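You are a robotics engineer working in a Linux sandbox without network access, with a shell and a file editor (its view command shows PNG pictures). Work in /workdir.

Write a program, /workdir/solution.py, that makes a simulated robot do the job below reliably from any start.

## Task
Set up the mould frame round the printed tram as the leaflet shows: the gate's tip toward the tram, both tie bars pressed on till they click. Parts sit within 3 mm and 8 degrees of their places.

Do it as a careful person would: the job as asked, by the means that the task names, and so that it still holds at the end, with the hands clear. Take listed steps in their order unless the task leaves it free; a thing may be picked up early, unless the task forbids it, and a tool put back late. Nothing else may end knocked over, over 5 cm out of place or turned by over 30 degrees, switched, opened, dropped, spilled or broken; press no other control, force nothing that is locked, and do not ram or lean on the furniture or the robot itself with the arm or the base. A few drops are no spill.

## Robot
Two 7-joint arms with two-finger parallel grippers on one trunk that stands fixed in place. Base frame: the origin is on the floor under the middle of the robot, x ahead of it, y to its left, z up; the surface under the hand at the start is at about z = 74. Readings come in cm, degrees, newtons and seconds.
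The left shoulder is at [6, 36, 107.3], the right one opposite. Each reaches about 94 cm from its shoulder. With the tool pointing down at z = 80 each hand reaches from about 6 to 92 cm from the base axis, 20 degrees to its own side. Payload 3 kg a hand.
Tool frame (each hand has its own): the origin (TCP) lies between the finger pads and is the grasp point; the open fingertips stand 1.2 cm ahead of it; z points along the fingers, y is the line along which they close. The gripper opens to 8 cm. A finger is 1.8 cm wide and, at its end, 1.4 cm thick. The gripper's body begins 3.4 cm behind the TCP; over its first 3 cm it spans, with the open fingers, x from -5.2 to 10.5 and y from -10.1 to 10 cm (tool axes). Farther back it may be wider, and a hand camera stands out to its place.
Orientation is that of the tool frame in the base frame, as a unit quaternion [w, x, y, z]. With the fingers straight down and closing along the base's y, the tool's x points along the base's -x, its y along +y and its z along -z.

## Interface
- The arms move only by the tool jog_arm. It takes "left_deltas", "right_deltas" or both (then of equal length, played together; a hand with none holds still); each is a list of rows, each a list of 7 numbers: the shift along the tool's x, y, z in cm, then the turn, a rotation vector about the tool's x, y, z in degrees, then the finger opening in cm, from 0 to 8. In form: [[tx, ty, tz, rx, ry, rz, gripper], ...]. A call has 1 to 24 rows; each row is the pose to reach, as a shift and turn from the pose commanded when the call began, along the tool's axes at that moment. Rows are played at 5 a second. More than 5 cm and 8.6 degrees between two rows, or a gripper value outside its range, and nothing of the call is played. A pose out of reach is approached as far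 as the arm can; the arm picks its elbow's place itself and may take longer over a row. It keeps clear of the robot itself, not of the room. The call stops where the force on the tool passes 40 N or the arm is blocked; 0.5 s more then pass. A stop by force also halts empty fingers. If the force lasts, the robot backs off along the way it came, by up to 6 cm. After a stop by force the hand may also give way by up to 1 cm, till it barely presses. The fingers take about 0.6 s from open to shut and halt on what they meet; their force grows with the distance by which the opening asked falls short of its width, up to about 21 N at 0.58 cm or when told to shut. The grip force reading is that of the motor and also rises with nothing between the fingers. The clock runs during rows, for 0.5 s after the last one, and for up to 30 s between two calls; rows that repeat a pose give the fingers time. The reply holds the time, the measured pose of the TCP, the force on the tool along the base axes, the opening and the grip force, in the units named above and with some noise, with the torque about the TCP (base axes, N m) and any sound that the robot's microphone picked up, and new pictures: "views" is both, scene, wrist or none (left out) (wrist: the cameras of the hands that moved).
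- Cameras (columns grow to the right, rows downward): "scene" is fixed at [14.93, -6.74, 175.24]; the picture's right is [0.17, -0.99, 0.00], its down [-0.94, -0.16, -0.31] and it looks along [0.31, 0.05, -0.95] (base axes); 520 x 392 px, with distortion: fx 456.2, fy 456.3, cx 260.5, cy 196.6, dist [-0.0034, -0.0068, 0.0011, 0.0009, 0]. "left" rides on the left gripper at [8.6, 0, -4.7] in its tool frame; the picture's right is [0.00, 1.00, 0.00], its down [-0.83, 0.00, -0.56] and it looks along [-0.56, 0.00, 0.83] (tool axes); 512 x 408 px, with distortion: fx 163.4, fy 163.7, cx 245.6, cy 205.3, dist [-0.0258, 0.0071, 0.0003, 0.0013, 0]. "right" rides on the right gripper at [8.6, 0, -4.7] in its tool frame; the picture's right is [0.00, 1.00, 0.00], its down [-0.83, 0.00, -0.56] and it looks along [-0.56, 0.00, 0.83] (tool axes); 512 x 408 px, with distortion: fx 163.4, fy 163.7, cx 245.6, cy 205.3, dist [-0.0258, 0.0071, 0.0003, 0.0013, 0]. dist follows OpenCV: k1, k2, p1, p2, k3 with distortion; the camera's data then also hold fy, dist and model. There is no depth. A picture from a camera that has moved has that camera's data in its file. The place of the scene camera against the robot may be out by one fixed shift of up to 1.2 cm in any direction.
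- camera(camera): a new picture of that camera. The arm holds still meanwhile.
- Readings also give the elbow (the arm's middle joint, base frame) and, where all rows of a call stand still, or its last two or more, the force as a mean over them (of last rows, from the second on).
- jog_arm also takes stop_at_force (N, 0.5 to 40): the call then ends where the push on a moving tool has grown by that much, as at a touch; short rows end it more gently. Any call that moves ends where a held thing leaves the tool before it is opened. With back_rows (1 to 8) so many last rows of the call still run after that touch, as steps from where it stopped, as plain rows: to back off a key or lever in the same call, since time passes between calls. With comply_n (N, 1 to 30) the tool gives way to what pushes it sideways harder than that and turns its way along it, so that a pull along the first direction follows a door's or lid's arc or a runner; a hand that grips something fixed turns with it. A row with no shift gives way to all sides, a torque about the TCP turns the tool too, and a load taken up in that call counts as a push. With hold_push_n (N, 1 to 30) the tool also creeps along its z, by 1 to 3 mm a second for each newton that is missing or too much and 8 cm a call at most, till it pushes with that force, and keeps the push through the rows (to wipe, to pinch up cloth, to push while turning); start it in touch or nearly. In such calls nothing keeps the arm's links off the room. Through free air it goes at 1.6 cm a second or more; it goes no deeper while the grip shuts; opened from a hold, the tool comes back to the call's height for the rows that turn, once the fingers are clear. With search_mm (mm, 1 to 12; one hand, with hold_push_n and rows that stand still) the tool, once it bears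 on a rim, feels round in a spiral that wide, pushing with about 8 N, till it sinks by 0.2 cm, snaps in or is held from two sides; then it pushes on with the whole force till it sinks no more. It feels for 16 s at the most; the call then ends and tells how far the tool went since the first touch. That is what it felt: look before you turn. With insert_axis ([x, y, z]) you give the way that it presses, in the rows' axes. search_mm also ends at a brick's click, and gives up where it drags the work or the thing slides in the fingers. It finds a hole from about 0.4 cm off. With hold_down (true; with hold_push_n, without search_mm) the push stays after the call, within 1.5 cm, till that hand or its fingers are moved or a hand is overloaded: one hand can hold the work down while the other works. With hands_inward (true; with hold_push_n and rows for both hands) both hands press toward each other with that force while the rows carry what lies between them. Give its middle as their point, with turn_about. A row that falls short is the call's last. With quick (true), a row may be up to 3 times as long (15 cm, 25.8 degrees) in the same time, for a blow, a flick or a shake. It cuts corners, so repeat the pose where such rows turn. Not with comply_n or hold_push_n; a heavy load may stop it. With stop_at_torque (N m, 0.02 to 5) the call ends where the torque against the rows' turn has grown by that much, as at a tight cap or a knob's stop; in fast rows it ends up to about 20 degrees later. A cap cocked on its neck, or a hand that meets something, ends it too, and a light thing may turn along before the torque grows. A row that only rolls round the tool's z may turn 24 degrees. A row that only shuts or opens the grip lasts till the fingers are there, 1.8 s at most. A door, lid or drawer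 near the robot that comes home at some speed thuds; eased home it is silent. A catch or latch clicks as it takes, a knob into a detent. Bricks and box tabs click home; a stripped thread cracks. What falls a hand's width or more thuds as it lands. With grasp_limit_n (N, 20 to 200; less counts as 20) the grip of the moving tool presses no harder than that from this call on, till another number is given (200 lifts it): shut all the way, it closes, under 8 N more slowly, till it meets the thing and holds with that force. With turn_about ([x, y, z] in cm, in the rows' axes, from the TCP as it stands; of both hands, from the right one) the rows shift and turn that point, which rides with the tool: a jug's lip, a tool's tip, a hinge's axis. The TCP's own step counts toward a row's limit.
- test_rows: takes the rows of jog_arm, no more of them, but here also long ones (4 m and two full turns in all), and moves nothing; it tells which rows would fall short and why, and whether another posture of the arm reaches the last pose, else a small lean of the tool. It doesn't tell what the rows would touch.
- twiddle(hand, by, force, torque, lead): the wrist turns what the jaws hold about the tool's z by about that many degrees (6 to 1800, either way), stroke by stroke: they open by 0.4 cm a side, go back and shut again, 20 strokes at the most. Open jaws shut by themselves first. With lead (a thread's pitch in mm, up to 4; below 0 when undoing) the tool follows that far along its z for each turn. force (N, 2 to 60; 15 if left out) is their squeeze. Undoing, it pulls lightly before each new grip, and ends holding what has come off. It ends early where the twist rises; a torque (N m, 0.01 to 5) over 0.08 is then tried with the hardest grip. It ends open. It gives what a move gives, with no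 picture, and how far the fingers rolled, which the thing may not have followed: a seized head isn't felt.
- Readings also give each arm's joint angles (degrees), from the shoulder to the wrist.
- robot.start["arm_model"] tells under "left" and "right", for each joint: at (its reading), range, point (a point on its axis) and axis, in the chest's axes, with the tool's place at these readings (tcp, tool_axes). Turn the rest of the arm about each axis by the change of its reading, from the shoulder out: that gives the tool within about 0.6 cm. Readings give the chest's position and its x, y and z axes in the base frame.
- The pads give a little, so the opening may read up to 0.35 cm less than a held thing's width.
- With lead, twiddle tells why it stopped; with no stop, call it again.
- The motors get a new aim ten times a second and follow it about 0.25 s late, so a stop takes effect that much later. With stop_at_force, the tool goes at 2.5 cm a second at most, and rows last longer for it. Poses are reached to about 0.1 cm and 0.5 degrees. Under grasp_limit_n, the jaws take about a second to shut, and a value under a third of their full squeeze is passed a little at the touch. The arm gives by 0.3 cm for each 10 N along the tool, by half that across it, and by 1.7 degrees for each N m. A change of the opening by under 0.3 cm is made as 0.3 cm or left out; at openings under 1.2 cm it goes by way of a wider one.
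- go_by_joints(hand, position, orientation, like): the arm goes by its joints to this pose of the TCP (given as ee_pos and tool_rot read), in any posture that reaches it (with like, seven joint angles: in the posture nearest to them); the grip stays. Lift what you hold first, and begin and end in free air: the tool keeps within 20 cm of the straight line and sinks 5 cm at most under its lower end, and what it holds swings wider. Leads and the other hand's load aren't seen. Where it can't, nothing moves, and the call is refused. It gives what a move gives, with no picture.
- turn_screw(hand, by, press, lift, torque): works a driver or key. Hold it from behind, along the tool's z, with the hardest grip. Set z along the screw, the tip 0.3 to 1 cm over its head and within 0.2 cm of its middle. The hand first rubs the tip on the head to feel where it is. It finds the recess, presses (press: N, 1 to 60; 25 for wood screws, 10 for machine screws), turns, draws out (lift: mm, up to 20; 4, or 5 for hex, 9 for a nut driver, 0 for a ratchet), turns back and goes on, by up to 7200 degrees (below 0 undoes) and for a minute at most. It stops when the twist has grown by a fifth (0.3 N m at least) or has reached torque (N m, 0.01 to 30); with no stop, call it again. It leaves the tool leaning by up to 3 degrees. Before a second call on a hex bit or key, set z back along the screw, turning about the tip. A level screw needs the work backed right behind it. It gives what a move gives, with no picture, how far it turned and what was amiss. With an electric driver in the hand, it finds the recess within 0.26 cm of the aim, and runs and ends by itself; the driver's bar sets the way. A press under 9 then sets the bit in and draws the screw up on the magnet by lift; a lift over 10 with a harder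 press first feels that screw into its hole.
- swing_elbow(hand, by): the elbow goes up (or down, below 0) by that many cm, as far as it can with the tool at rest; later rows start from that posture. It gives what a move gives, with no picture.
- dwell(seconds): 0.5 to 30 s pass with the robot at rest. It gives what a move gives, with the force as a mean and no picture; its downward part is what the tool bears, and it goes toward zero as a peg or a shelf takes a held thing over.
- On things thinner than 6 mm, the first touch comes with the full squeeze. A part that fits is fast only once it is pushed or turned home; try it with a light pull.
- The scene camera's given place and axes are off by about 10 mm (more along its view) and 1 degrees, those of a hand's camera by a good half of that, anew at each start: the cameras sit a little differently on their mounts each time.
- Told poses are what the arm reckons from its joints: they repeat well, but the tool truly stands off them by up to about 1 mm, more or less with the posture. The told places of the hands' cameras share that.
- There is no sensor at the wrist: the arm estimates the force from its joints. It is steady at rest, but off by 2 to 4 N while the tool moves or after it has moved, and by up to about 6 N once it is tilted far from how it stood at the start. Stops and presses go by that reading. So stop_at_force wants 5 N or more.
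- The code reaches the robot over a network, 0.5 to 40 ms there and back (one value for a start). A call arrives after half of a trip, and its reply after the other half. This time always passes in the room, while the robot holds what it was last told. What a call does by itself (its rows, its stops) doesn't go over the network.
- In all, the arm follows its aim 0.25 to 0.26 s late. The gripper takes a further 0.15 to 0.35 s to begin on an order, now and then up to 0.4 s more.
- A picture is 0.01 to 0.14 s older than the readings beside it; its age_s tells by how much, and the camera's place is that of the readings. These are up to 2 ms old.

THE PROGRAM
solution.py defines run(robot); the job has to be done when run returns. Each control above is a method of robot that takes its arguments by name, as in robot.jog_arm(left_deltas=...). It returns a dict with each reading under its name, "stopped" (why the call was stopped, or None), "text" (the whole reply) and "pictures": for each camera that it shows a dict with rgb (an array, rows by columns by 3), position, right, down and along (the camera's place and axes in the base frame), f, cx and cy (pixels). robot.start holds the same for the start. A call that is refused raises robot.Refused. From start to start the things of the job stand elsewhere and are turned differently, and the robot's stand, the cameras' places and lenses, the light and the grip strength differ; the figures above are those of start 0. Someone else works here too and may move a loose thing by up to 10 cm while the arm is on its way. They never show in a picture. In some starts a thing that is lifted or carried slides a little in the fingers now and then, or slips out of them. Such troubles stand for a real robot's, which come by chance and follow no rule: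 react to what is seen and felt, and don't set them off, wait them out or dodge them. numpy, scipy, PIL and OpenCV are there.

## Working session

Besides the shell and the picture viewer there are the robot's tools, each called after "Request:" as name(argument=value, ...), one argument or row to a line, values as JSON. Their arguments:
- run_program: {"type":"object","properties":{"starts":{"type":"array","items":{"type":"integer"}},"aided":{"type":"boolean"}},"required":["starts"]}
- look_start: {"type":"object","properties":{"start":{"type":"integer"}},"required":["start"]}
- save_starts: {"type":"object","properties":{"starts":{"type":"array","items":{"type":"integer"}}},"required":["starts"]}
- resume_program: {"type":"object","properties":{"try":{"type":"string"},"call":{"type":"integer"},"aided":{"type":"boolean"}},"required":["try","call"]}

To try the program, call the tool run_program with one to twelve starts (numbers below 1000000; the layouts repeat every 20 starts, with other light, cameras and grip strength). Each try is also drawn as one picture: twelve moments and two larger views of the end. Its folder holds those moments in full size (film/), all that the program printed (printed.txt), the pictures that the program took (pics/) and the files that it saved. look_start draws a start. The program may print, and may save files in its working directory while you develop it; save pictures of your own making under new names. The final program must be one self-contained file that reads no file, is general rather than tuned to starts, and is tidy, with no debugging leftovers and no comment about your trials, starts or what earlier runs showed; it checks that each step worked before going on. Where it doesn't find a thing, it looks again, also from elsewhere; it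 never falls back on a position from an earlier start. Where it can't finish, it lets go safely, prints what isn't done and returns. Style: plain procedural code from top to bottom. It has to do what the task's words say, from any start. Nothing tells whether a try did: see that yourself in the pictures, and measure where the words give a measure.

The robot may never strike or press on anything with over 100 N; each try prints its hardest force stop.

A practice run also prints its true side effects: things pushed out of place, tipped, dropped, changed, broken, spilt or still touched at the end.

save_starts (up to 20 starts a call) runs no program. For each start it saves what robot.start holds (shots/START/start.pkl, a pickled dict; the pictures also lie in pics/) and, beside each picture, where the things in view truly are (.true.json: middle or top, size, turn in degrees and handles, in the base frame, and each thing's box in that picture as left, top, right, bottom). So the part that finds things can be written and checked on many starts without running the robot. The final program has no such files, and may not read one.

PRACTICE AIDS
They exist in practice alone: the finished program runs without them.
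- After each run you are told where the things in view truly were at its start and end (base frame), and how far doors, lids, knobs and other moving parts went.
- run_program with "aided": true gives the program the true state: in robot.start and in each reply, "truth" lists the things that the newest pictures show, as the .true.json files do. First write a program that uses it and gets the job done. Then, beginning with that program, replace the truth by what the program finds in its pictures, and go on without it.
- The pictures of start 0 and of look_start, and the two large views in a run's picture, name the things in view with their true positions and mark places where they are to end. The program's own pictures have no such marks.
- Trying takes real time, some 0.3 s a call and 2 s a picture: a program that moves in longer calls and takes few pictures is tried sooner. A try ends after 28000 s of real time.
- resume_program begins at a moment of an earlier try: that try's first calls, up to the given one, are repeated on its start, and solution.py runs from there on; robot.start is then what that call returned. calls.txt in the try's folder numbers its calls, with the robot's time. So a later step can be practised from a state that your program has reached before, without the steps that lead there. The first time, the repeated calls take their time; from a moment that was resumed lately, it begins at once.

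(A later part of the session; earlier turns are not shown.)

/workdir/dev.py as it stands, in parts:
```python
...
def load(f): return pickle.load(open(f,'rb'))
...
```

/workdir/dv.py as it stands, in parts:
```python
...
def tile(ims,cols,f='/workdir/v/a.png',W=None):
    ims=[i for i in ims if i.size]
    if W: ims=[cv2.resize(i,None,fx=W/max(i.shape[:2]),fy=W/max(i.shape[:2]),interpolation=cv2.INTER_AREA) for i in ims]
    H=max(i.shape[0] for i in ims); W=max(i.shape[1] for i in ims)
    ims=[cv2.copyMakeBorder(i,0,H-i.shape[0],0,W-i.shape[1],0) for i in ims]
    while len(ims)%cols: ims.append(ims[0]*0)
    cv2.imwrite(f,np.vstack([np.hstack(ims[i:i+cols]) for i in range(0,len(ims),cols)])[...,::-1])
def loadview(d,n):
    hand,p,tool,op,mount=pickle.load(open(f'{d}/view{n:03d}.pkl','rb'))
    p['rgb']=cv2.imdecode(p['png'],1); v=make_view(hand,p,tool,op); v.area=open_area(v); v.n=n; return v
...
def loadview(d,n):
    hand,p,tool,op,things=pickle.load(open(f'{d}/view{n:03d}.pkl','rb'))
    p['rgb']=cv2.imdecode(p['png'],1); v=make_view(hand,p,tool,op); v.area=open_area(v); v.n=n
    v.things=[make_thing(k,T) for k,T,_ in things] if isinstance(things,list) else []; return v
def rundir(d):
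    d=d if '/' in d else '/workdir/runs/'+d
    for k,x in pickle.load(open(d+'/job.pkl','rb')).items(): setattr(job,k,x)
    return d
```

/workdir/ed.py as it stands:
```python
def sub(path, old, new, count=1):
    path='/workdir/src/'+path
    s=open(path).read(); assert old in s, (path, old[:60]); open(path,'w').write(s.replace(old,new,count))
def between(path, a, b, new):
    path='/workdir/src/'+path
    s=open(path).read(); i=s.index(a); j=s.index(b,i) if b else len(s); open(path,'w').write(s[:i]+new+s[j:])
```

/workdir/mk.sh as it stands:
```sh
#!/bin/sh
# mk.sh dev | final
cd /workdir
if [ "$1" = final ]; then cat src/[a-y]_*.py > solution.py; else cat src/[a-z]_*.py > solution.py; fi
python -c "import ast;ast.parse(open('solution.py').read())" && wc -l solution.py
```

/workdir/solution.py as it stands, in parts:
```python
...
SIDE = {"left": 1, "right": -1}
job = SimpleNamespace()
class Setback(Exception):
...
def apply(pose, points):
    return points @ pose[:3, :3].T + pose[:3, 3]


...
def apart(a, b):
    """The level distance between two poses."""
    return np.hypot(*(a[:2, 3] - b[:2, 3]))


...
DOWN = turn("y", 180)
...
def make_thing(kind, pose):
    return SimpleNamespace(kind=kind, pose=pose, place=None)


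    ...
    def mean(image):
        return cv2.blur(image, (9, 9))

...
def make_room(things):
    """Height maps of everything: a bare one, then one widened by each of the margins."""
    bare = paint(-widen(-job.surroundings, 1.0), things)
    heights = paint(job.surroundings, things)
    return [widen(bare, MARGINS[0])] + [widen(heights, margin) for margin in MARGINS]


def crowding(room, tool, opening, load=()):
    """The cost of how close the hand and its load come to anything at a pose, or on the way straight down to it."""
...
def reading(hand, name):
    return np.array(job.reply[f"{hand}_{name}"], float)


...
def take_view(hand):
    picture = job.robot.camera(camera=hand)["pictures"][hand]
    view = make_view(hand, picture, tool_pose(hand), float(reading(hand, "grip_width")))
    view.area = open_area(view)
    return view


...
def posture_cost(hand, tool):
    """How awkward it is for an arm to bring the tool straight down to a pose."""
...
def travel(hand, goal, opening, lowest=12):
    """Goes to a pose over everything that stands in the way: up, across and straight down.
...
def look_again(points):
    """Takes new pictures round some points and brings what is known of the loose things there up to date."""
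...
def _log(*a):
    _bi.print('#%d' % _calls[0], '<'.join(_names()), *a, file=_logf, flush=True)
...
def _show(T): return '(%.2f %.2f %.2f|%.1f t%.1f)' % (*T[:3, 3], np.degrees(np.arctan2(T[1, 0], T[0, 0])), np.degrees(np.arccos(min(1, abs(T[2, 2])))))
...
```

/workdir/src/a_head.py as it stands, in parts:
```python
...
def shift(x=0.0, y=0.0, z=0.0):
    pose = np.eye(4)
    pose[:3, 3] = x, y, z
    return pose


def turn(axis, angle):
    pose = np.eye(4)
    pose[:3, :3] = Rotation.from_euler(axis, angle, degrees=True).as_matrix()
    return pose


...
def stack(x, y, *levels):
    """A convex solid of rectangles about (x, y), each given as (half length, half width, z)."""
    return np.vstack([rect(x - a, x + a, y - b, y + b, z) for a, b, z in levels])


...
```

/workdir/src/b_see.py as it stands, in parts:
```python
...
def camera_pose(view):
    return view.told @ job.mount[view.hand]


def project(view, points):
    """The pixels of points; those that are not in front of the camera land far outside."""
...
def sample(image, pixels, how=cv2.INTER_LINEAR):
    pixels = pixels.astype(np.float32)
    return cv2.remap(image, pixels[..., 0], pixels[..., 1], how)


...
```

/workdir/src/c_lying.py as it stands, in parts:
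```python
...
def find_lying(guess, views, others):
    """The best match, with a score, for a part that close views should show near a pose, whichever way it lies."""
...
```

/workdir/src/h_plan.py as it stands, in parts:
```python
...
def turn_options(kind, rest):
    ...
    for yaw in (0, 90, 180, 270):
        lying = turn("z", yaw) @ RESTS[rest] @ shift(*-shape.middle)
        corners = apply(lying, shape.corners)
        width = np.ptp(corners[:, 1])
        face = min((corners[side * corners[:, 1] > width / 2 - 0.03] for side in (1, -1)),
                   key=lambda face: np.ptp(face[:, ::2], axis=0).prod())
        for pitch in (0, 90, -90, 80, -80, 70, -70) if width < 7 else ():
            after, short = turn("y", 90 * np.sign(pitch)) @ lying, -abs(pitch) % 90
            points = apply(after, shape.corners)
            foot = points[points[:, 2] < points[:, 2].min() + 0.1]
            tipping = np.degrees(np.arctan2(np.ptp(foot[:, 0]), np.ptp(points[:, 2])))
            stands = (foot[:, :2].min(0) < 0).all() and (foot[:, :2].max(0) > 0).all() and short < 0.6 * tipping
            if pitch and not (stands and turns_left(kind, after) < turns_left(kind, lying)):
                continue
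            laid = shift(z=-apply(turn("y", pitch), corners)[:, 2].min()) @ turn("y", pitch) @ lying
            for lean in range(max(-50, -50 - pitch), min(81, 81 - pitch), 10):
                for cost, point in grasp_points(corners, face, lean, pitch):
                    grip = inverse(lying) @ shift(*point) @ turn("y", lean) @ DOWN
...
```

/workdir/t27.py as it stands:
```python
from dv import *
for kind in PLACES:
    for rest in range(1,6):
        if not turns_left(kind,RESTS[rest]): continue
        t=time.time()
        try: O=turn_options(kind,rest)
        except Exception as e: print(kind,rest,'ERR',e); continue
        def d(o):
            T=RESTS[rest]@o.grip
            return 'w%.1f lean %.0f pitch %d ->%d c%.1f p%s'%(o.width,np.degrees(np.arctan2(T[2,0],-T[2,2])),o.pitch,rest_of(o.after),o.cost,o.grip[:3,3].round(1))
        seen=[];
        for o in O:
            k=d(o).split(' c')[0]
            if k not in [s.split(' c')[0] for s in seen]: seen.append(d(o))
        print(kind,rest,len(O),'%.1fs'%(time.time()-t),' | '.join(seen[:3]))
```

```bash
cd /workdir; python - <<'E'
from ed import *
sub('h_plan.py','''            points = apply(after, shape.corners)
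            foot = points''','''            points = apply(after, shape.corners) - apply(after, shape.skin.mean(0))
            foot = points''')
E
python t27.py | grep gate
cat > hooks/mkresume.py <<'E'
"""usage: mkresume.py run view_no [python expr executed at resume]; appends a state-restoring hook to solution.py"""
import sys,pickle,base64,zlib,numpy as np,json
d='/workdir/runs/'+sys.argv[1]; n=int(sys.argv[2]); extra=sys.argv[3] if len(sys.argv)>3 else ''
st=pickle.load(open('/workdir/shots/%d/start.pkl'%(int(sys.argv[1].split('start')[1])%20),'rb'))
m=np.load(d+'/maps.npz')
S=dict(job=pickle.load(open(d+'/job.pkl','rb')),s=m['s'].astype(np.float16),m=m['m'],things=pickle.load(open(d+'/view%03d.pkl'%n,'rb'))[4],
       start={k:st[k] for k in ('arm_model','chest position')})
open('/workdir/solution.py','a').write('''
# ======== resume hook (development only)
import base64 as _b64, zlib as _zl
_S = _pk.loads(_zl.decompress(_b64.b64decode(%r)))
def survey(nearer):
    for k, x in _S['job'].items(): setattr(job, k, x)
    job.surroundings, job.mat = _S['s'].astype(np.float32), _S['m']
    for k, x in _S['start'].items(): job.robot.start.setdefault(k, x)
    for k, T, pl in _S['things']: t = make_thing(k, T); t.place = pl; job.things.append(t)
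    job.opening = {h: float(np.clip(reading(h, 'grip_width'), 0, 8)) for h in SIDE}
_fill0 = fill; _first = [True]; _ONLY = []
def fill(kind, place):
    if any(t.kind == kind and t.place is not None and apart(t.place, place) < 0.5 for t in job.things): return True
    if _first[0]:
        _first[0] = False
        low = min(SIDE, key=lambda h: abs(job.aim[h][1, 3]))
        job.focus = job.aim[low][:2, 3]
        %s
        look_again(np.array([job.focus]))
    if _ONLY and kind not in _ONLY: return False
    return _fill0(kind, place)
'''%(base64.b64encode(zlib.compress(pickle.dumps(S))).decode(),extra))
E
./mk.sh dev; python hooks/mkresume.py 019_start60 74 "_ONLY.append('short wall')"; sed -n '295,301p' runs/019_start60/calls.txt | cut -c1-200; ls runs/019_start60 | grep -v view
```

```text
gate 1 430 0.2s w3.8 lean 50 pitch -70 ->0 c0.0 p[-1.   0.7  1.1] | w3.8 lean -20 pitch 70 ->0 c0.0 p[-1.   0.7  1.2] | w3.8 lean -10 pitch 70 ->0 c1.4 p[-1.   0.8  2.3]
gate 2 430 0.2s w3.8 lean 50 pitch -70 ->0 c0.0 p[-1.  -0.7  1.1] | w3.8 lean -20 pitch 70 ->0 c0.0 p[-1.  -0.7  1.2] | w3.8 lean -10 pitch 70 ->0 c1.4 p[-1.  -0.8  2.3]
gate 3 450 0.3s w1.8 lean 50 pitch -80 ->4 c0.0 p[-1.5  0.   0.3] | w1.8 lean -20 pitch 80 ->4 c0.2 p[-1.5  0.   0.2] | w1.8 lean -30 pitch 80 ->4 c0.7 p[-0.5  0.  -0.7]
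gate 4 520 0.3s w1.8 lean -20 pitch 70 ->0 c0.0 p[-0.7  0.   1.2] | w1.8 lean 50 pitch -70 ->0 c0.0 p[-0.7  0.   1.2] | w1.8 lean 50 pitch -80 ->0 c0.2 p[-0.8  0.   2.4]
gate 5 774 0.3s w1.8 lean -30 pitch 80 ->0 c0.0 p[0.1 0.  1.4] | w1.8 lean 60 pitch -80 ->0 c0.2 p[ 0.1 -0.   1.4] | w1.8 lean 70 pitch -90 ->0 c0.2 p[ 0.9 -0.   1.6]
1793 solution.py
295 430.9 s jog_arm
296 432.4 s jog_arm
297 433.4 s jog_arm
298 435.6 s jog_arm
299 437.0 s jog_arm
300 441.2 s jog_arm
301 445.4 s jog_arm
calls.txt
film
film.png
fits.pkl
job.pkl
log.txt
maps.npz
pics
printed.txt
raw.txt
solution.py
```

Request:
resume_program(
  try="019_start60",
  call=298,
  aided=true,
)

```text
start 60: the program ran to its end; ended at 617 s after 113 calls; force stops 0; side effects: none; picture: runs/020_start60/film.png
truly, at the start (base frame, cm): parting bed middle [66.2, -24.2, 75.1], turned -96.0 degrees; printed tram middle [60.8, 2.5, 75.1], turned 73.0 degrees; pouring gate middle [67.8, -6.8, 74.9], turned 36.0 degrees; locating cone middle [58.8, -12.8, 74.8], turned -63.0 degrees; locating cone middle [40.1, -16.7, 74.8], turned 0.0 degrees; locating cone middle [48.1, -21.7, 74.8], turned -35.0 degrees; long mould wall middle [47.7, 20.3, 77.3], turned -62.0 degrees; long mould wall middle [43.6, 18.1, 77.3], turned -62.0 degrees; short mould wall middle [39.5, 16.0, 77.3], turned -62.0 degrees; short mould wall middle [35.5, 13.9, 77.3], turned -62.0 degrees; tie bar middle [66.0, 23.9, 74.6], turned -35.0 degrees; tie bar middle [41.5, -10.3, 74.6], turned -24.0 degrees; green plug middle [55.2, 40.7, 74.7], turned -90.0 degrees; dust filter middle [51.8, -35.5, 75.0], turned 90.0 degrees; mould leaflet middle [82.8, -1.9, 87.3], turned -85.0 degrees; slotted block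 middle [41.6, 17.1, 74.9], turned -62.0 degrees
truly, at the end (base frame, cm): parting bed middle [52.8, 0.0, 76.3], turned -90.0 degrees; printed tram middle [52.8, 0.6, 77.4], turned 90.0 degrees; locating cone middle [54.7, -2.8, 77.6], turned -151.0 degrees; locating cone middle [54.6, 4.6, 77.6], turned -49.0 degrees; long mould wall middle [56.0, 0.0, 77.7], turned -90.0 degrees; long mould wall middle [49.7, 0.0, 77.7], turned -90.0 degrees; short mould wall middle [52.8, -7.2, 77.7], turned 180.0 degrees; short mould wall middle [52.8, 7.2, 77.7], turned 180.0 degrees; tie bar middle [66.0, 23.9, 74.6], turned -35.0 degrees; tie bar middle [41.5, -10.3, 74.6], turned -24.0 degrees; yellow lead middle [43.6, 59.0, 74.3]; red lead middle [43.5, 74.0, 74.3]; filter chassis middle [51.8, -57.0, 75.0], turned -90.0 degrees; green lead middle [43.6, 44.0, 74.3]; filter fan middle [44.8, -42.0, 75.0], turned -78.0 degrees
Not done: tie bar, tie bar
```

```bash
cd /workdir; grep -v " fit[0-9]\|REFIT\|UNTANGLE" runs/020_start60/log.txt | cut -c1-230 | head -70
```

```text
#8 find_rack<look_again FIND block (41.52 17.24 74.06|117.9 t0.1)0.71 (26.17 -11.59 74.01|0.2 t0.0)0.24 (26.14 14.90 74.01|0.0 t0.1)0.16 
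#8 look_again<fill FIND_RACK rack b(41.52 17.23 74.07|117.9 t0.1)0.71 s0.84 
#17 locate<look_again FIND_LYING L0 v3+4 short wall (44.03 3.09 74.31) rest2 tilt 90 s0.93 TRUE [44.1, 3.0, 74.2] tilt 90 4s
#17 fill<fill CHOOSE short wall (41.74 4.22 74.31|-116.1 t90.0) right cost 0.6 grip (0.00 -1.35 1.11|90.0 t70.0) open 6.8 TURN 90 lean -20 
#26 creep<lower jog r stop_a=8 (42.82 3.50 75.58|153.9 t19.9) miss [-0.02 -0.07 -0.03] F [-1.   1.7  1.8] w6.79  
#27 creep<come_down jog r stop_a=5 (42.81 3.54 75.51|153.8 t20.1) miss [-0.03 -0.03  0.4 ] F [-1.9  1.5  1. ] w6.79 TOUCH 
#28 come_down<pick jog r  (42.81 3.55 75.51|153.8 t20.1) miss [ 0.    0.01 -0.04] F [-1.8  1.2  1.2] w6.79  
#30 set_opening<pick jog r  (42.81 3.56 75.51|153.8 t20.1) miss [ 0.    0.02 -0.04] F [-1.8  1.3  1. ] w5.25  
#31 set_down<fill OPEN_SPOT (47.00 -19.00 79.10|-120.0 t0.0) 
#35 creep<set_down jog r stop_a=6 (48.07 -19.58 77.98|150.7 t69.9) miss [0.01 0.03 0.28] F [-3.8  1.7  2.4] w5.25 TOUCH 
#36 set_opening<release jog r  (48.07 -19.58 77.98|150.5 t69.9) miss [0. 0. 0.] F [-4.   1.6  1.4] w6.76  
#44 find_rack<look_again FIND block (26.24 -32.22 74.01|0.0 t0.2)0.57 
#44 look_again<fill FIND_RACK rack b(26.24 -32.22 74.01|0.0 t0.2)0.57 
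#52 locate<look_again FIND_LYING L1 v13+4 short wall (46.93 -18.96 76.58) rest0 tilt 0 s0.73 TRUE [46.9, -18.9, 76.5] tilt 180 3s
#52 fill<fill CHOOSE short wall (39.44 16.08 74.92|117.8 t0.1) right cost 1.4 grip (0.00 0.00 4.55|180.0 t0.0) open 1.8  
#59 creep<lower jog r stop_a=8 (39.52 15.87 79.39|-62.0 t0.4) miss [-0.01 -0.05  0.  ] F [-3.5  0.5  2.1] w1.80  
#61 set_opening<pick jog r  (39.53 15.89 79.40|-62.0 t0.3) miss [-0.   -0.03  0.01] F [-4.1  1.5  1.4] w0.32  
#67 creep<line_up jog r stop_a=8 (52.88 -7.23 86.18|-179.5 t0.3) miss [ 0.03 -0.01 -0.01] F [-1.8 -0.4  0.4] w0.32  
#70 creep<line_up jog r stop_a=8 (52.87 -7.23 86.18|179.9 t0.3) miss [ 0.08 -0.01  0.01] F [-1.5  0.2  0.9] w0.32  
#71 creep<seat jog r stop_a=8 (52.87 -7.21 84.88|180.0 t0.3) miss [0.08 0.01 0.13] F [-2.8  1.2  0.7] w0.32 TOUCH 
#72 seat<put_in jog r  (52.70 -7.28 84.80|179.9 t0.2) miss [ 0.06 -0.06  0.05] F [0.2 1.8 0.3] w0.32  
#73 seat<put_in jog r  (52.86 -7.22 84.69|180.0 t0.6) miss [-0.08  0.   -0.06] F [-5.5  0.8  0.9] w0.32  
#74 seat<put_in jog r  (52.84 -7.22 84.68|180.0 t0.5) miss [ 0.05  0.   -0.07] F [-3.5  0.   1.2] w0.32  
#75 creep<seat jog r stop_a=8 (52.82 -7.23 79.80|-180.0 t0.4) miss [ 0.03 -0.01  0.26] F [-3.6 -0.5  1.8] w0.32 TOUCH 
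#76 set_opening<release jog r  (52.82 -7.22 79.80|-180.0 t0.4) miss [0.   0.01 0.  ] F [-3.5 -0.4  1.9] w1.33  
#80 put_in<fill IN_PLACE short wall True 
#80 fill<fill CHOOSE short wall (46.93 -18.96 74.03|-120.0 t0.0) right cost 1.6 grip (0.00 0.00 4.55|-0.0 t10.0) open 1.8  
#87 creep<lower jog r stop_a=8 (46.94 -18.94 78.55|-119.6 t10.0) miss [ 0.02  0.01 -0.01] F [-1.7 -1.2  1.1] w1.77  
#89 set_opening<pick jog r  (46.94 -18.94 78.56|-119.6 t10.0) miss [ 0.02  0.01 -0.  ] F [-1.6 -1.2  1.2] w0.35  
#96 creep<line_up jog r stop_a=8 (52.81 7.19 86.19|179.8 t9.6) miss [-0.02 -0.04 -0.03] F [-2.5  1.5  1.2] w0.35  
#99 creep<line_up jog r stop_a=8 (52.85 7.28 86.19|179.7 t9.8) miss [-0.01  0.04 -0.02] F [-3.6  0.4  0.6] w0.35  
#100 creep<seat jog r stop_a=8 (52.87 7.27 84.96|179.6 t9.6) miss [0.01 0.03 0.17] F [-3.1  1.2  3.4] w0.35 TOUCH 
#101 seat<put_in jog r  (52.72 7.24 84.81|179.6 t9.6) miss [ 0.01  0.   -0.01] F [-2.8  0.5  1.2] w0.35  
#102 seat<put_in jog r  (52.84 7.26 84.67|179.7 t10.1) miss [-0.16  0.02 -0.1 ] F [-7.5  0.   2. ] w0.35  
#103 seat<put_in jog r  (52.79 7.27 84.75|179.7 t9.8) miss [-0.07  0.03 -0.04] F [-5.1  0.5  1.2] w0.35  
#104 creep<seat jog r stop_a=8 (52.83 7.26 79.76|179.7 t9.9) miss [-0.03  0.02  0.18] F [-4.9  0.2  5.7] w0.35  
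#105 creep<seat jog r stop_a=6 (52.82 7.26 79.77|179.7 t9.8) miss [-0.04  0.02  1.34] F [-3.6  1.3  1.3] w0.35 TOUCH 
#106 set_opening<release jog r  (52.82 7.26 79.76|179.7 t9.8) miss [ 0.    0.   -0.01] F [-3.4  1.6  0.8] w1.33  
#110 put_in<fill IN_PLACE short wall True 
#113 run<run PRINT Not done: tie bar, tie bar
```

View /workdir/runs/020_start60/film.png

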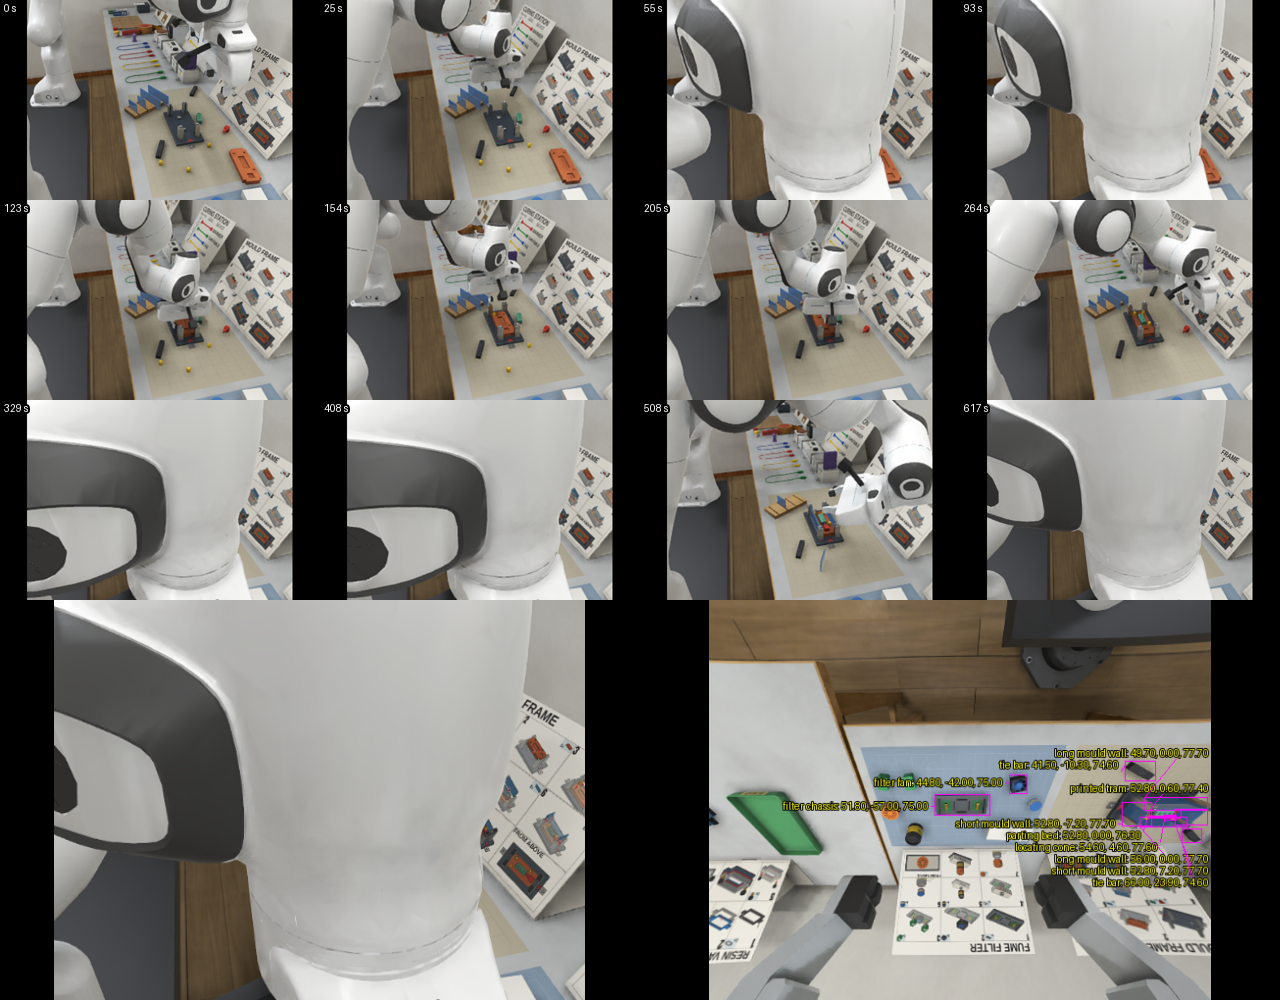

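```bash
cd /workdir; cat > t28.py <<'E'
from dv import *
ims=[]
def crop(v,c,R,txt):
    u=project(v,np.array(c,float)[None])[0].astype(int)
    im=cv2.copyMakeBorder(np.clip(v.image*1.3,0,255).astype(np.uint8),R,R,R,R,0)[u[1]:u[1]+2*R,u[0]:u[0]+2*R]
    im=cv2.resize(im,(370,370),interpolation=cv2.INTER_CUBIC); cv2.putText(im,txt,(2,12),0,0.42,(255,255,0),1); ims.append(im)
d=rundir('020_start60')
for n in (3,4,5,6): crop(loadview(d,n),(44.1,3,74.2),45,'flat')
for n in (13,14,15,16): crop(loadview(d,n),(46.9,-18.9,77),55,'upside down')
for n in (17,18): crop(loadview(d,n),(39.5,16,78),50,'upright in block')
crop(loadview(d,22),(52.8,-7.2,78),50,'upright in frame'); crop(loadview(d,28),(52.8,7.2,78),50,'upside down in frame')
tile(ims,4)
E
python t28.py
```

```text
(no output)
```

View /workdir/v/a.png

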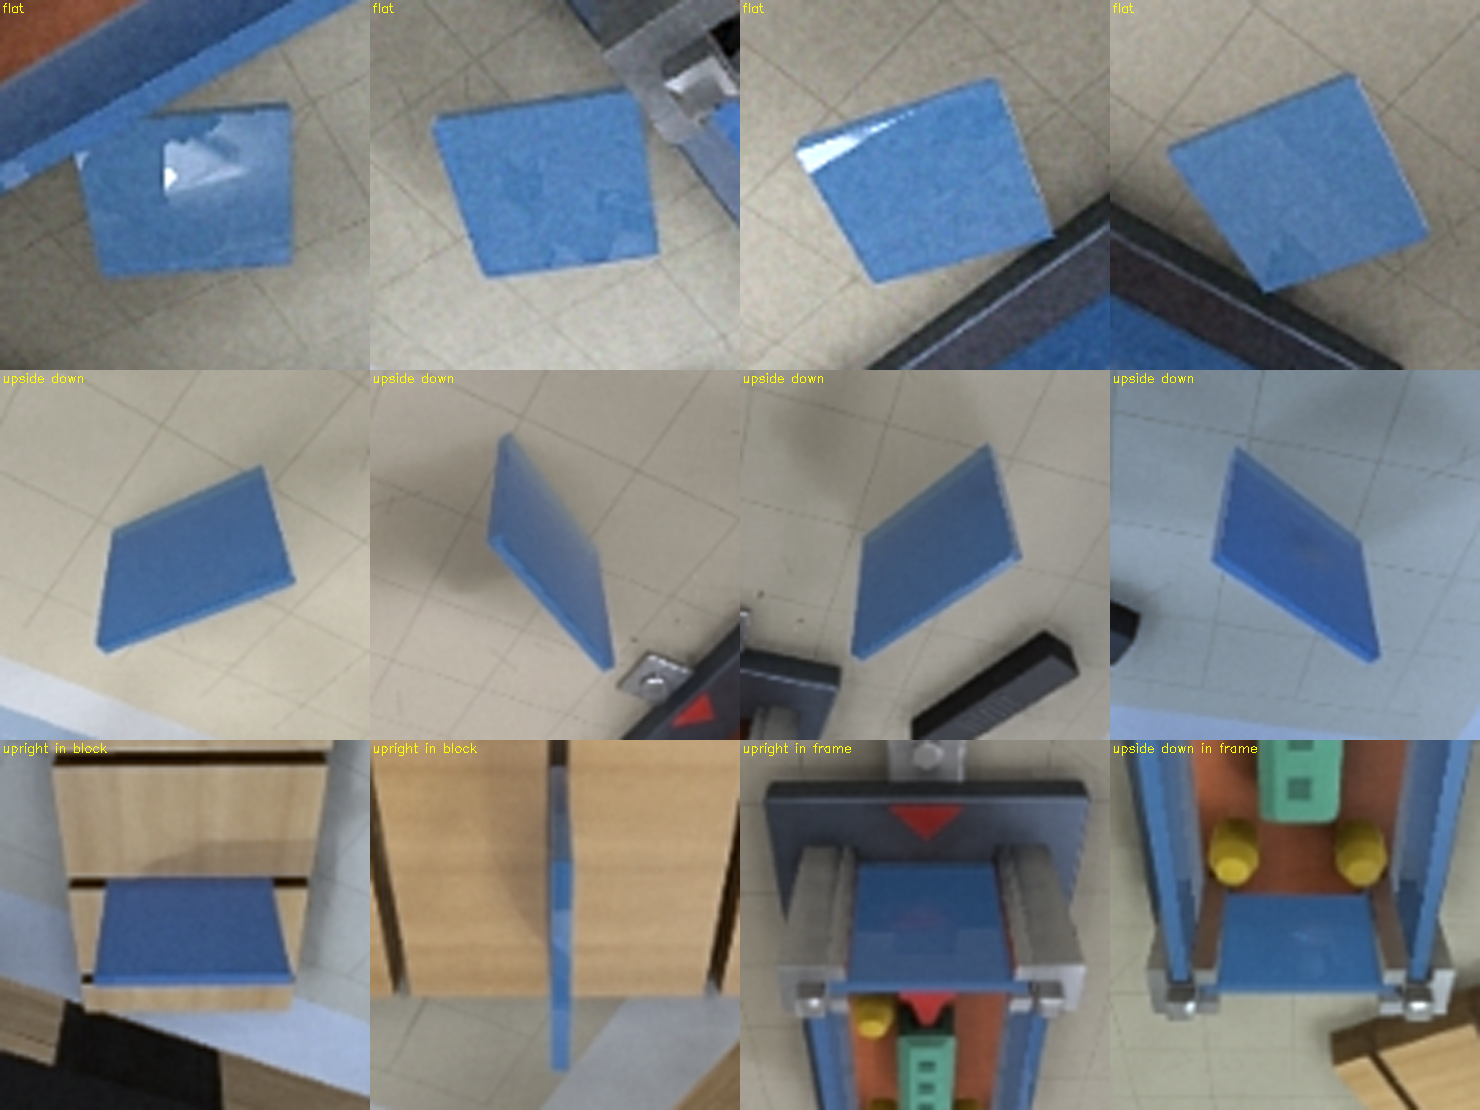

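```bash
cd /workdir; cat > t29.py <<'E'
from dv import *
def face(v,T,sc=36):
    A,B=np.meshgrid(np.arange(-3.2,3.2,1/sc),np.arange(5.7,-0.6,-1/sc))
    s=np.sign((camera_pose(v)[:3,3]-T[:3,3])@T[:3,1])
    P=np.stack([A,A*0+0.2*s,B],-1)
    return np.clip(sample(v.image,project(v,apply(T,P)),cv2.INTER_CUBIC)*1.3,0,255).astype(np.uint8)
ims=[]
d=rundir('020_start60'); L=pickle.load(open(d+'/lying.pkl','rb'))
k,g,T,ns,o=L[0]
for n in ns+[7,8]: ims.append(face(loadview(d,n),T))
k,g,T,ns,o=L[1]
for n in ns+[23,28]: ims.append(face(loadview(d,n),T@shift(z=5.1)@turn('x',180)))
for r,idx in (('018_start61',4),('018_start66',3),('018_start66',4),('018_start69',7)):
    d=rundir(r); job.surroundings=np.load(d+'/maps.npz')['s']
    k,t,hi,cl,foc=pickle.load(open(d+'/cases.pkl','rb'))[idx]; C=[loadview(d,n) for n in cl]
    f=find_lying(make_thing(k,shift(*t['centre'])@turn('z',t['yaw'])@turn('x',90)@shift(z=-2.55)),C,C[0].things)
    T=f.pose
    if (T[2,2]>0)!=(t['tilt']<90): T=T@shift(z=5.1)@turn('x',180)
    for v in C[:3]: ims.append(face(v,T))
tile(ims,6)
E
python t29.py
```

```text
(no output)
```

View /workdir/v/a.png

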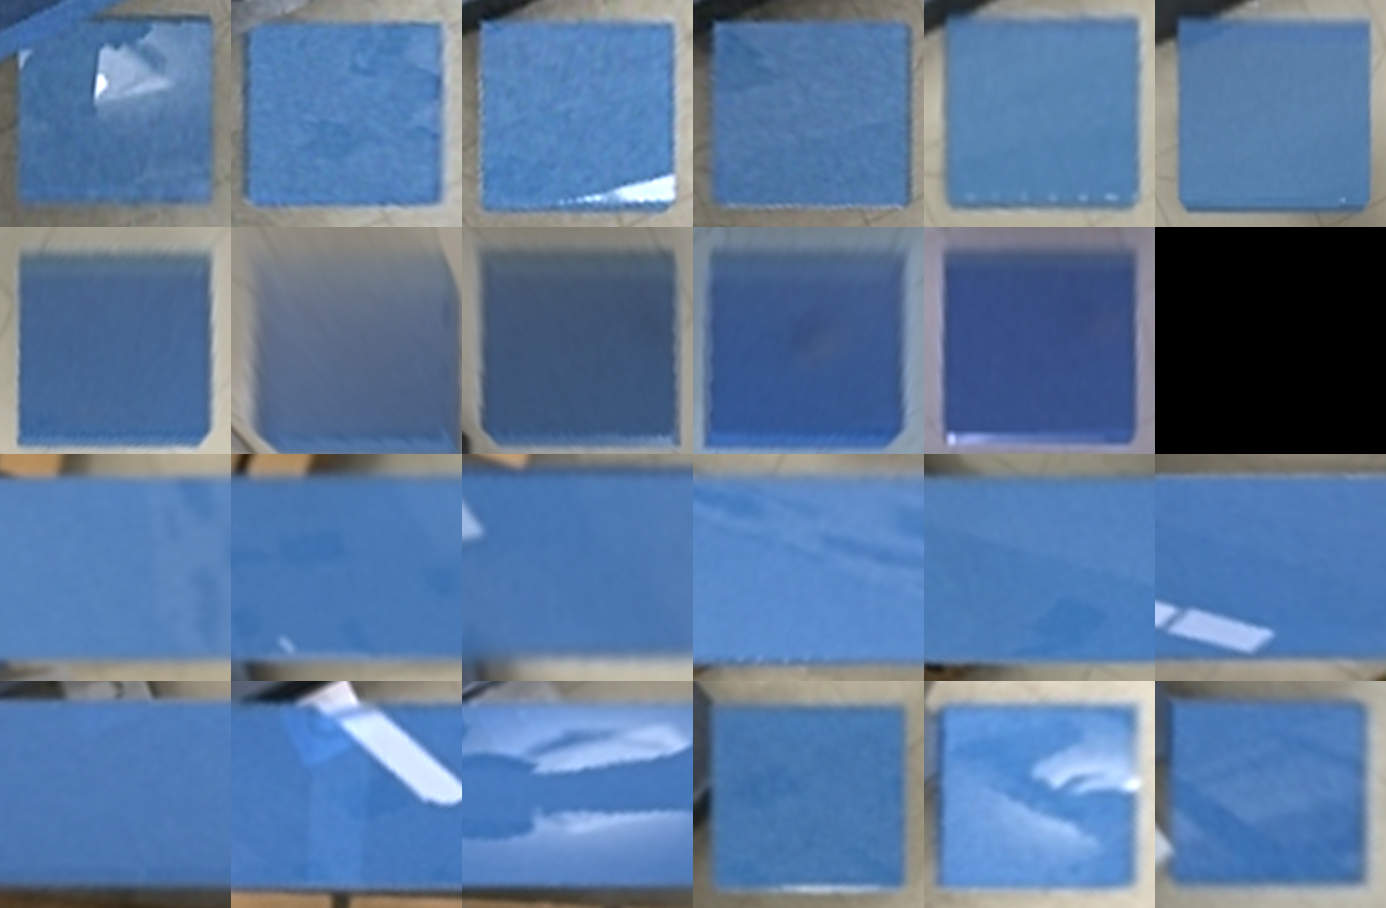

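```bash
cd /workdir; ./mk.sh dev; python hooks/mkresume.py 020_start60 13; cat >> solution.py <<'E'
def fill(kind, place):
    T = shift(46.93, -18.96, 74.03) @ turn('z', -120)
    job.things.append(make_thing('short wall', T))
    hand = 'right'
    def cam(eye, yaw, lean=0):
        tool = T @ turn('z', yaw) @ turn('y', lean) @ DOWN
        tool[:3, 3] = apply(T, np.array(eye, float)) - tool[:3, :3] @ [8.6, 0, -4.7]
        _log('CAM', _show(tool), posture_cost(hand, tool), crowding(make_room(job.things), tool, 8))
        if posture_cost(hand, tool) < 5 and crowding(make_room(job.things), tool, 8) < 5:
            travel(hand, tool, 8.0); take_view(hand)
    cam((0, 0, 9.5), 90); cam((0, -3, 8.0), 90); cam((0, -5, 6.6), 90); cam((-5, 0, 9), 0); cam((-2.5, 0, 9), 0); cam((5, 0, 9), 180)
    return False
E
sed -n '50,53p' runs/020_start60/calls.txt
```

```text
1793 solution.py
50 65.4 s camera
51 68.6 s jog_arm
52 68.6 s camera
53 69.8 s jog_arm
```

Request:
resume_program(
  try="020_start60",
  call=350,
  aided=true,
)

```text
start 60: the program ran to its end; ended at 555 s after 19 calls; force stops 1, the hardest at 81 N; side effects: none; picture: runs/021_start60/film.png
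truly, at the start (base frame, cm): parting bed middle [66.2, -24.2, 75.1], turned -96.0 degrees; printed tram middle [60.8, 2.5, 75.1], turned 73.0 degrees; pouring gate middle [67.8, -6.8, 74.9], turned 36.0 degrees; locating cone middle [58.8, -12.8, 74.8], turned -63.0 degrees; locating cone middle [40.1, -16.7, 74.8], turned 0.0 degrees; locating cone middle [48.1, -21.7, 74.8], turned -35.0 degrees; long mould wall middle [47.7, 20.3, 77.3], turned -62.0 degrees; long mould wall middle [43.6, 18.1, 77.3], turned -62.0 degrees; short mould wall middle [39.5, 16.0, 77.3], turned -62.0 degrees; short mould wall middle [35.5, 13.9, 77.3], turned -62.0 degrees; tie bar middle [66.0, 23.9, 74.6], turned -35.0 degrees; tie bar middle [41.5, -10.3, 74.6], turned -24.0 degrees; green plug middle [55.2, 40.7, 74.7], turned -90.0 degrees; dust filter middle [51.8, -35.5, 75.0], turned 90.0 degrees; mould leaflet middle [82.8, -1.9, 87.3], turned -85.0 degrees; slotted block middle [41.6, 17.1, 74.9], turned -62.0 degrees
truly, at the end (base frame, cm): parting bed middle [52.8, 0.0, 76.3], turned -90.0 degrees; printed tram middle [52.8, 0.6, 77.4], turned 90.0 degrees; pouring gate middle [52.8, -4.0, 77.2], turned -90.0 degrees; locating cone middle [54.7, -2.8, 77.6], turned -151.0 degrees; locating cone middle [54.6, 4.6, 77.6], turned -49.0 degrees; long mould wall middle [56.0, 0.0, 77.7], turned -90.0 degrees; long mould wall middle [49.6, 0.0, 77.7], turned -90.0 degrees; short mould wall middle [39.5, 16.0, 77.3], turned -62.0 degrees; short mould wall middle [44.0, -11.4, 74.9], turned -11.0 degrees; tie bar middle [66.0, 23.9, 74.6], turned -35.0 degrees; tie bar middle [41.1, -10.1, 74.6], turned -18.0 degrees; yellow lead middle [43.6, 59.0, 74.3]; red lead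 middle [43.5, 74.0, 74.3]; filter chassis middle [51.8, -57.0, 75.0], turned -90.0 degrees; green lead middle [43.6, 44.0, 74.3]; filter fan middle [44.8, -42.0, 75.0], turned -78.0 degrees
Not done: bed, cone, cone, cone, tram, gate, long wall, long wall, short wall, short wall, tie bar, tie bar
```

```bash
cd /workdir; cut -c1-260 runs/021_start60/log.txt | grep -v "fit[0-9]" | head -40; grep -n -i "stopped" runs/021_start60/raw.txt | cut -c1-300; ls runs/021_start60
```

```text
#0 fill<run CAM (54.38 -23.26 78.83|150.0 t0.0) 0.1795408798826394 0.0
#4 fill<run CAM (51.78 -21.76 77.33|150.0 t0.0) 0.18459412734797243 0.0
#8 fill<run CAM (50.05 -20.76 75.93|150.0 t0.0) 0.1882094002182478 0.0
#12 fill<run CAM (45.13 -22.08 78.33|60.0 t0.0) inf 0.0
#12 fill<run CAM (43.88 -24.24 78.33|60.0 t0.0) inf 0.0
#12 fill<run CAM (48.73 -15.84 78.33|-120.0 t0.0) 0.020553426901562602 0.0
#19 run<run PRINT Not done: bed, cone, cone, cone, tram, gate, long wall, long wall, short wall, short wall, tie bar, tie bar
calls.txt
film
film.png
fits.pkl
job.pkl
log.txt
lying.pkl
maps.npz
pics
printed.txt
raw.txt
solution.py
view000.pkl
view001.pkl
view002.pkl
view003.pkl
```

```bash
cd /workdir; cut -c1-200 runs/021_start60/raw.txt | grep -v "chest\|elbow\|^left" | sed -n '95,175p'; cat runs/021_start60/calls.txt | head -30; head -c 600 runs/021_start60/printed.txt
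```

```text
right_ee_pos: [50.02, -20.82, 85.96]
right_tool_rot: [-0.001, 0.259, 0.966, 0.001]
right_wrist_force: [-2.6, 1.6, -0.4]
right_wrist_torque: [-0.18, -0.34, -0.03]
right_grip_width: 8.0
right_grasp_force: 0.1
right_joint angles: [47.9, 10.2, -27.5, 144.0, 10.7, 27.2, 41.3]
right joints allow a turn about the tool's z of: [110.0, -260.0]
stops so far: 1, the hardest at 81 N
#14 jog_arm time: 547.8
right_ee_pos: [48.75, -15.8, 86.04]
right_tool_rot: [-0.002, -0.504, 0.864, -0.003]
right_wrist_force: [-1.6, -0.7, 1.4]
right_wrist_torque: [0.13, -0.26, -0.03]
right_grip_width: 8.0
right_grasp_force: 0.1
right_joint angles: [38.4, 10.1, -12.4, 142.6, 4.0, 27.8, -37.9]
right joints allow a turn about the tool's z of: [190.0, -180.0]
stops so far: 1, the hardest at 81 N
#15 jog_arm time: 548.9
right_ee_pos: [48.73, -15.79, 78.34]
right_tool_rot: [0.0, -0.499, 0.866, 0.001]
right_wrist_force: [-3.5, 0.4, -0.3]
right_wrist_torque: [-0.04, -0.35, 0.02]
right_grip_width: 8.0
right_grasp_force: 0.0
right_joint angles: [36.9, 22.5, -9.5, 140.9, 12.8, 17.2, -44.1]
right joints allow a turn about the tool's z of: [200.0, -220.0]
stops so far: 1, the hardest at 81 N
#16 camera taken
#17 jog_arm time: 550.0
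right_ee_pos: [48.73, -15.82, 78.34]
right_tool_rot: [0.0, -0.499, 0.866, 0.001]
right_wrist_force: [-3.4, 0.3, -0.3]
right_wrist_torque: [-0.04, -0.34, 0.02]
right_grip_width: 8.0
right_grasp_force: 0.0
right_joint angles: [36.9, 22.5, -9.5, 141.0, 12.8, 17.2, -44.1]
stops so far: 1, the hardest at 81 N
#18 jog_arm time: 551.8
right_ee_pos: [48.72, -15.83, 98.0]
right_tool_rot: [0.0, -0.499, 0.866, 0.001]
right_wrist_force: [-3.3, 0.4, -0.7]
right_wrist_torque: [-0.04, -0.36, 0.08]
right_grip_width: 8.0
right_grasp_force: 0.1
right_joint angles: [39.7, -5.8, -14.4, 139.8, -1.8, 45.8, -33.3]
right joints allow a turn about the tool's z of: [150.0, -180.0]
stops so far: 1, the hardest at 81 N
#19 jog_arm time: 555.1
right_ee_pos: [32.05, -59.99, 110.05]
right_tool_rot: [0.001, 0.0, 1.0, 0.001]
right_wrist_force: [-2.5, 0.1, 0.5]
right_wrist_torque: [-0.04, -0.17, -0.08]
right_grip_width: 8.0
right_grasp_force: 0.0
right_joint angles: [-1.7, -44.8, -34.7, 147.4, -24.6, 73.3, -20.4]
right joints allow a turn about the tool's z of: [220.0, -220.0]
stops so far: 1, the hardest at 81 N
1 3.4 s jog_arm
2 5.0 s jog_arm
3 5.1 s camera
4 6.1 s jog_arm
5 7.7 s jog_arm
6 7.7 s camera
7 9.1 s jog_arm
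8 9.2 s camera
9 10.6 s jog_arm
10 10.6 s camera
11 12.1 s jog_arm
12 12.1 s camera
13 13.5 s jog_arm
14 13.6 s camera
15 18.9 s jog_arm
16 19.0 s camera
17 20.1 s jog_arm
18 20.2 s camera
19 23.4 s jog_arm
20 23.4 s camera
21 24.7 s jog_arm
22 24.8 s camera
23 27.9 s jog_arm
24 28.0 s camera
25 29.2 s jog_arm
26 29.2 s camera
27 37.3 s jog_arm
28 41.9 s jog_arm
29 43.2 s jog_arm
30 46.2 s jog_arm
Not done: bed, cone, cone, cone, tram, gate, long wall, long wall, short wall, short wall, tie bar, tie bar
```

```bash
cd /workdir; python - <<'E'
from dv import *
d=rundir('021_start60')
tile([np.clip(loadview(d,n).image*1.2,0,255).astype(np.uint8) for n in range(4)],2,W=760)
E
```

```text
(no output)
```

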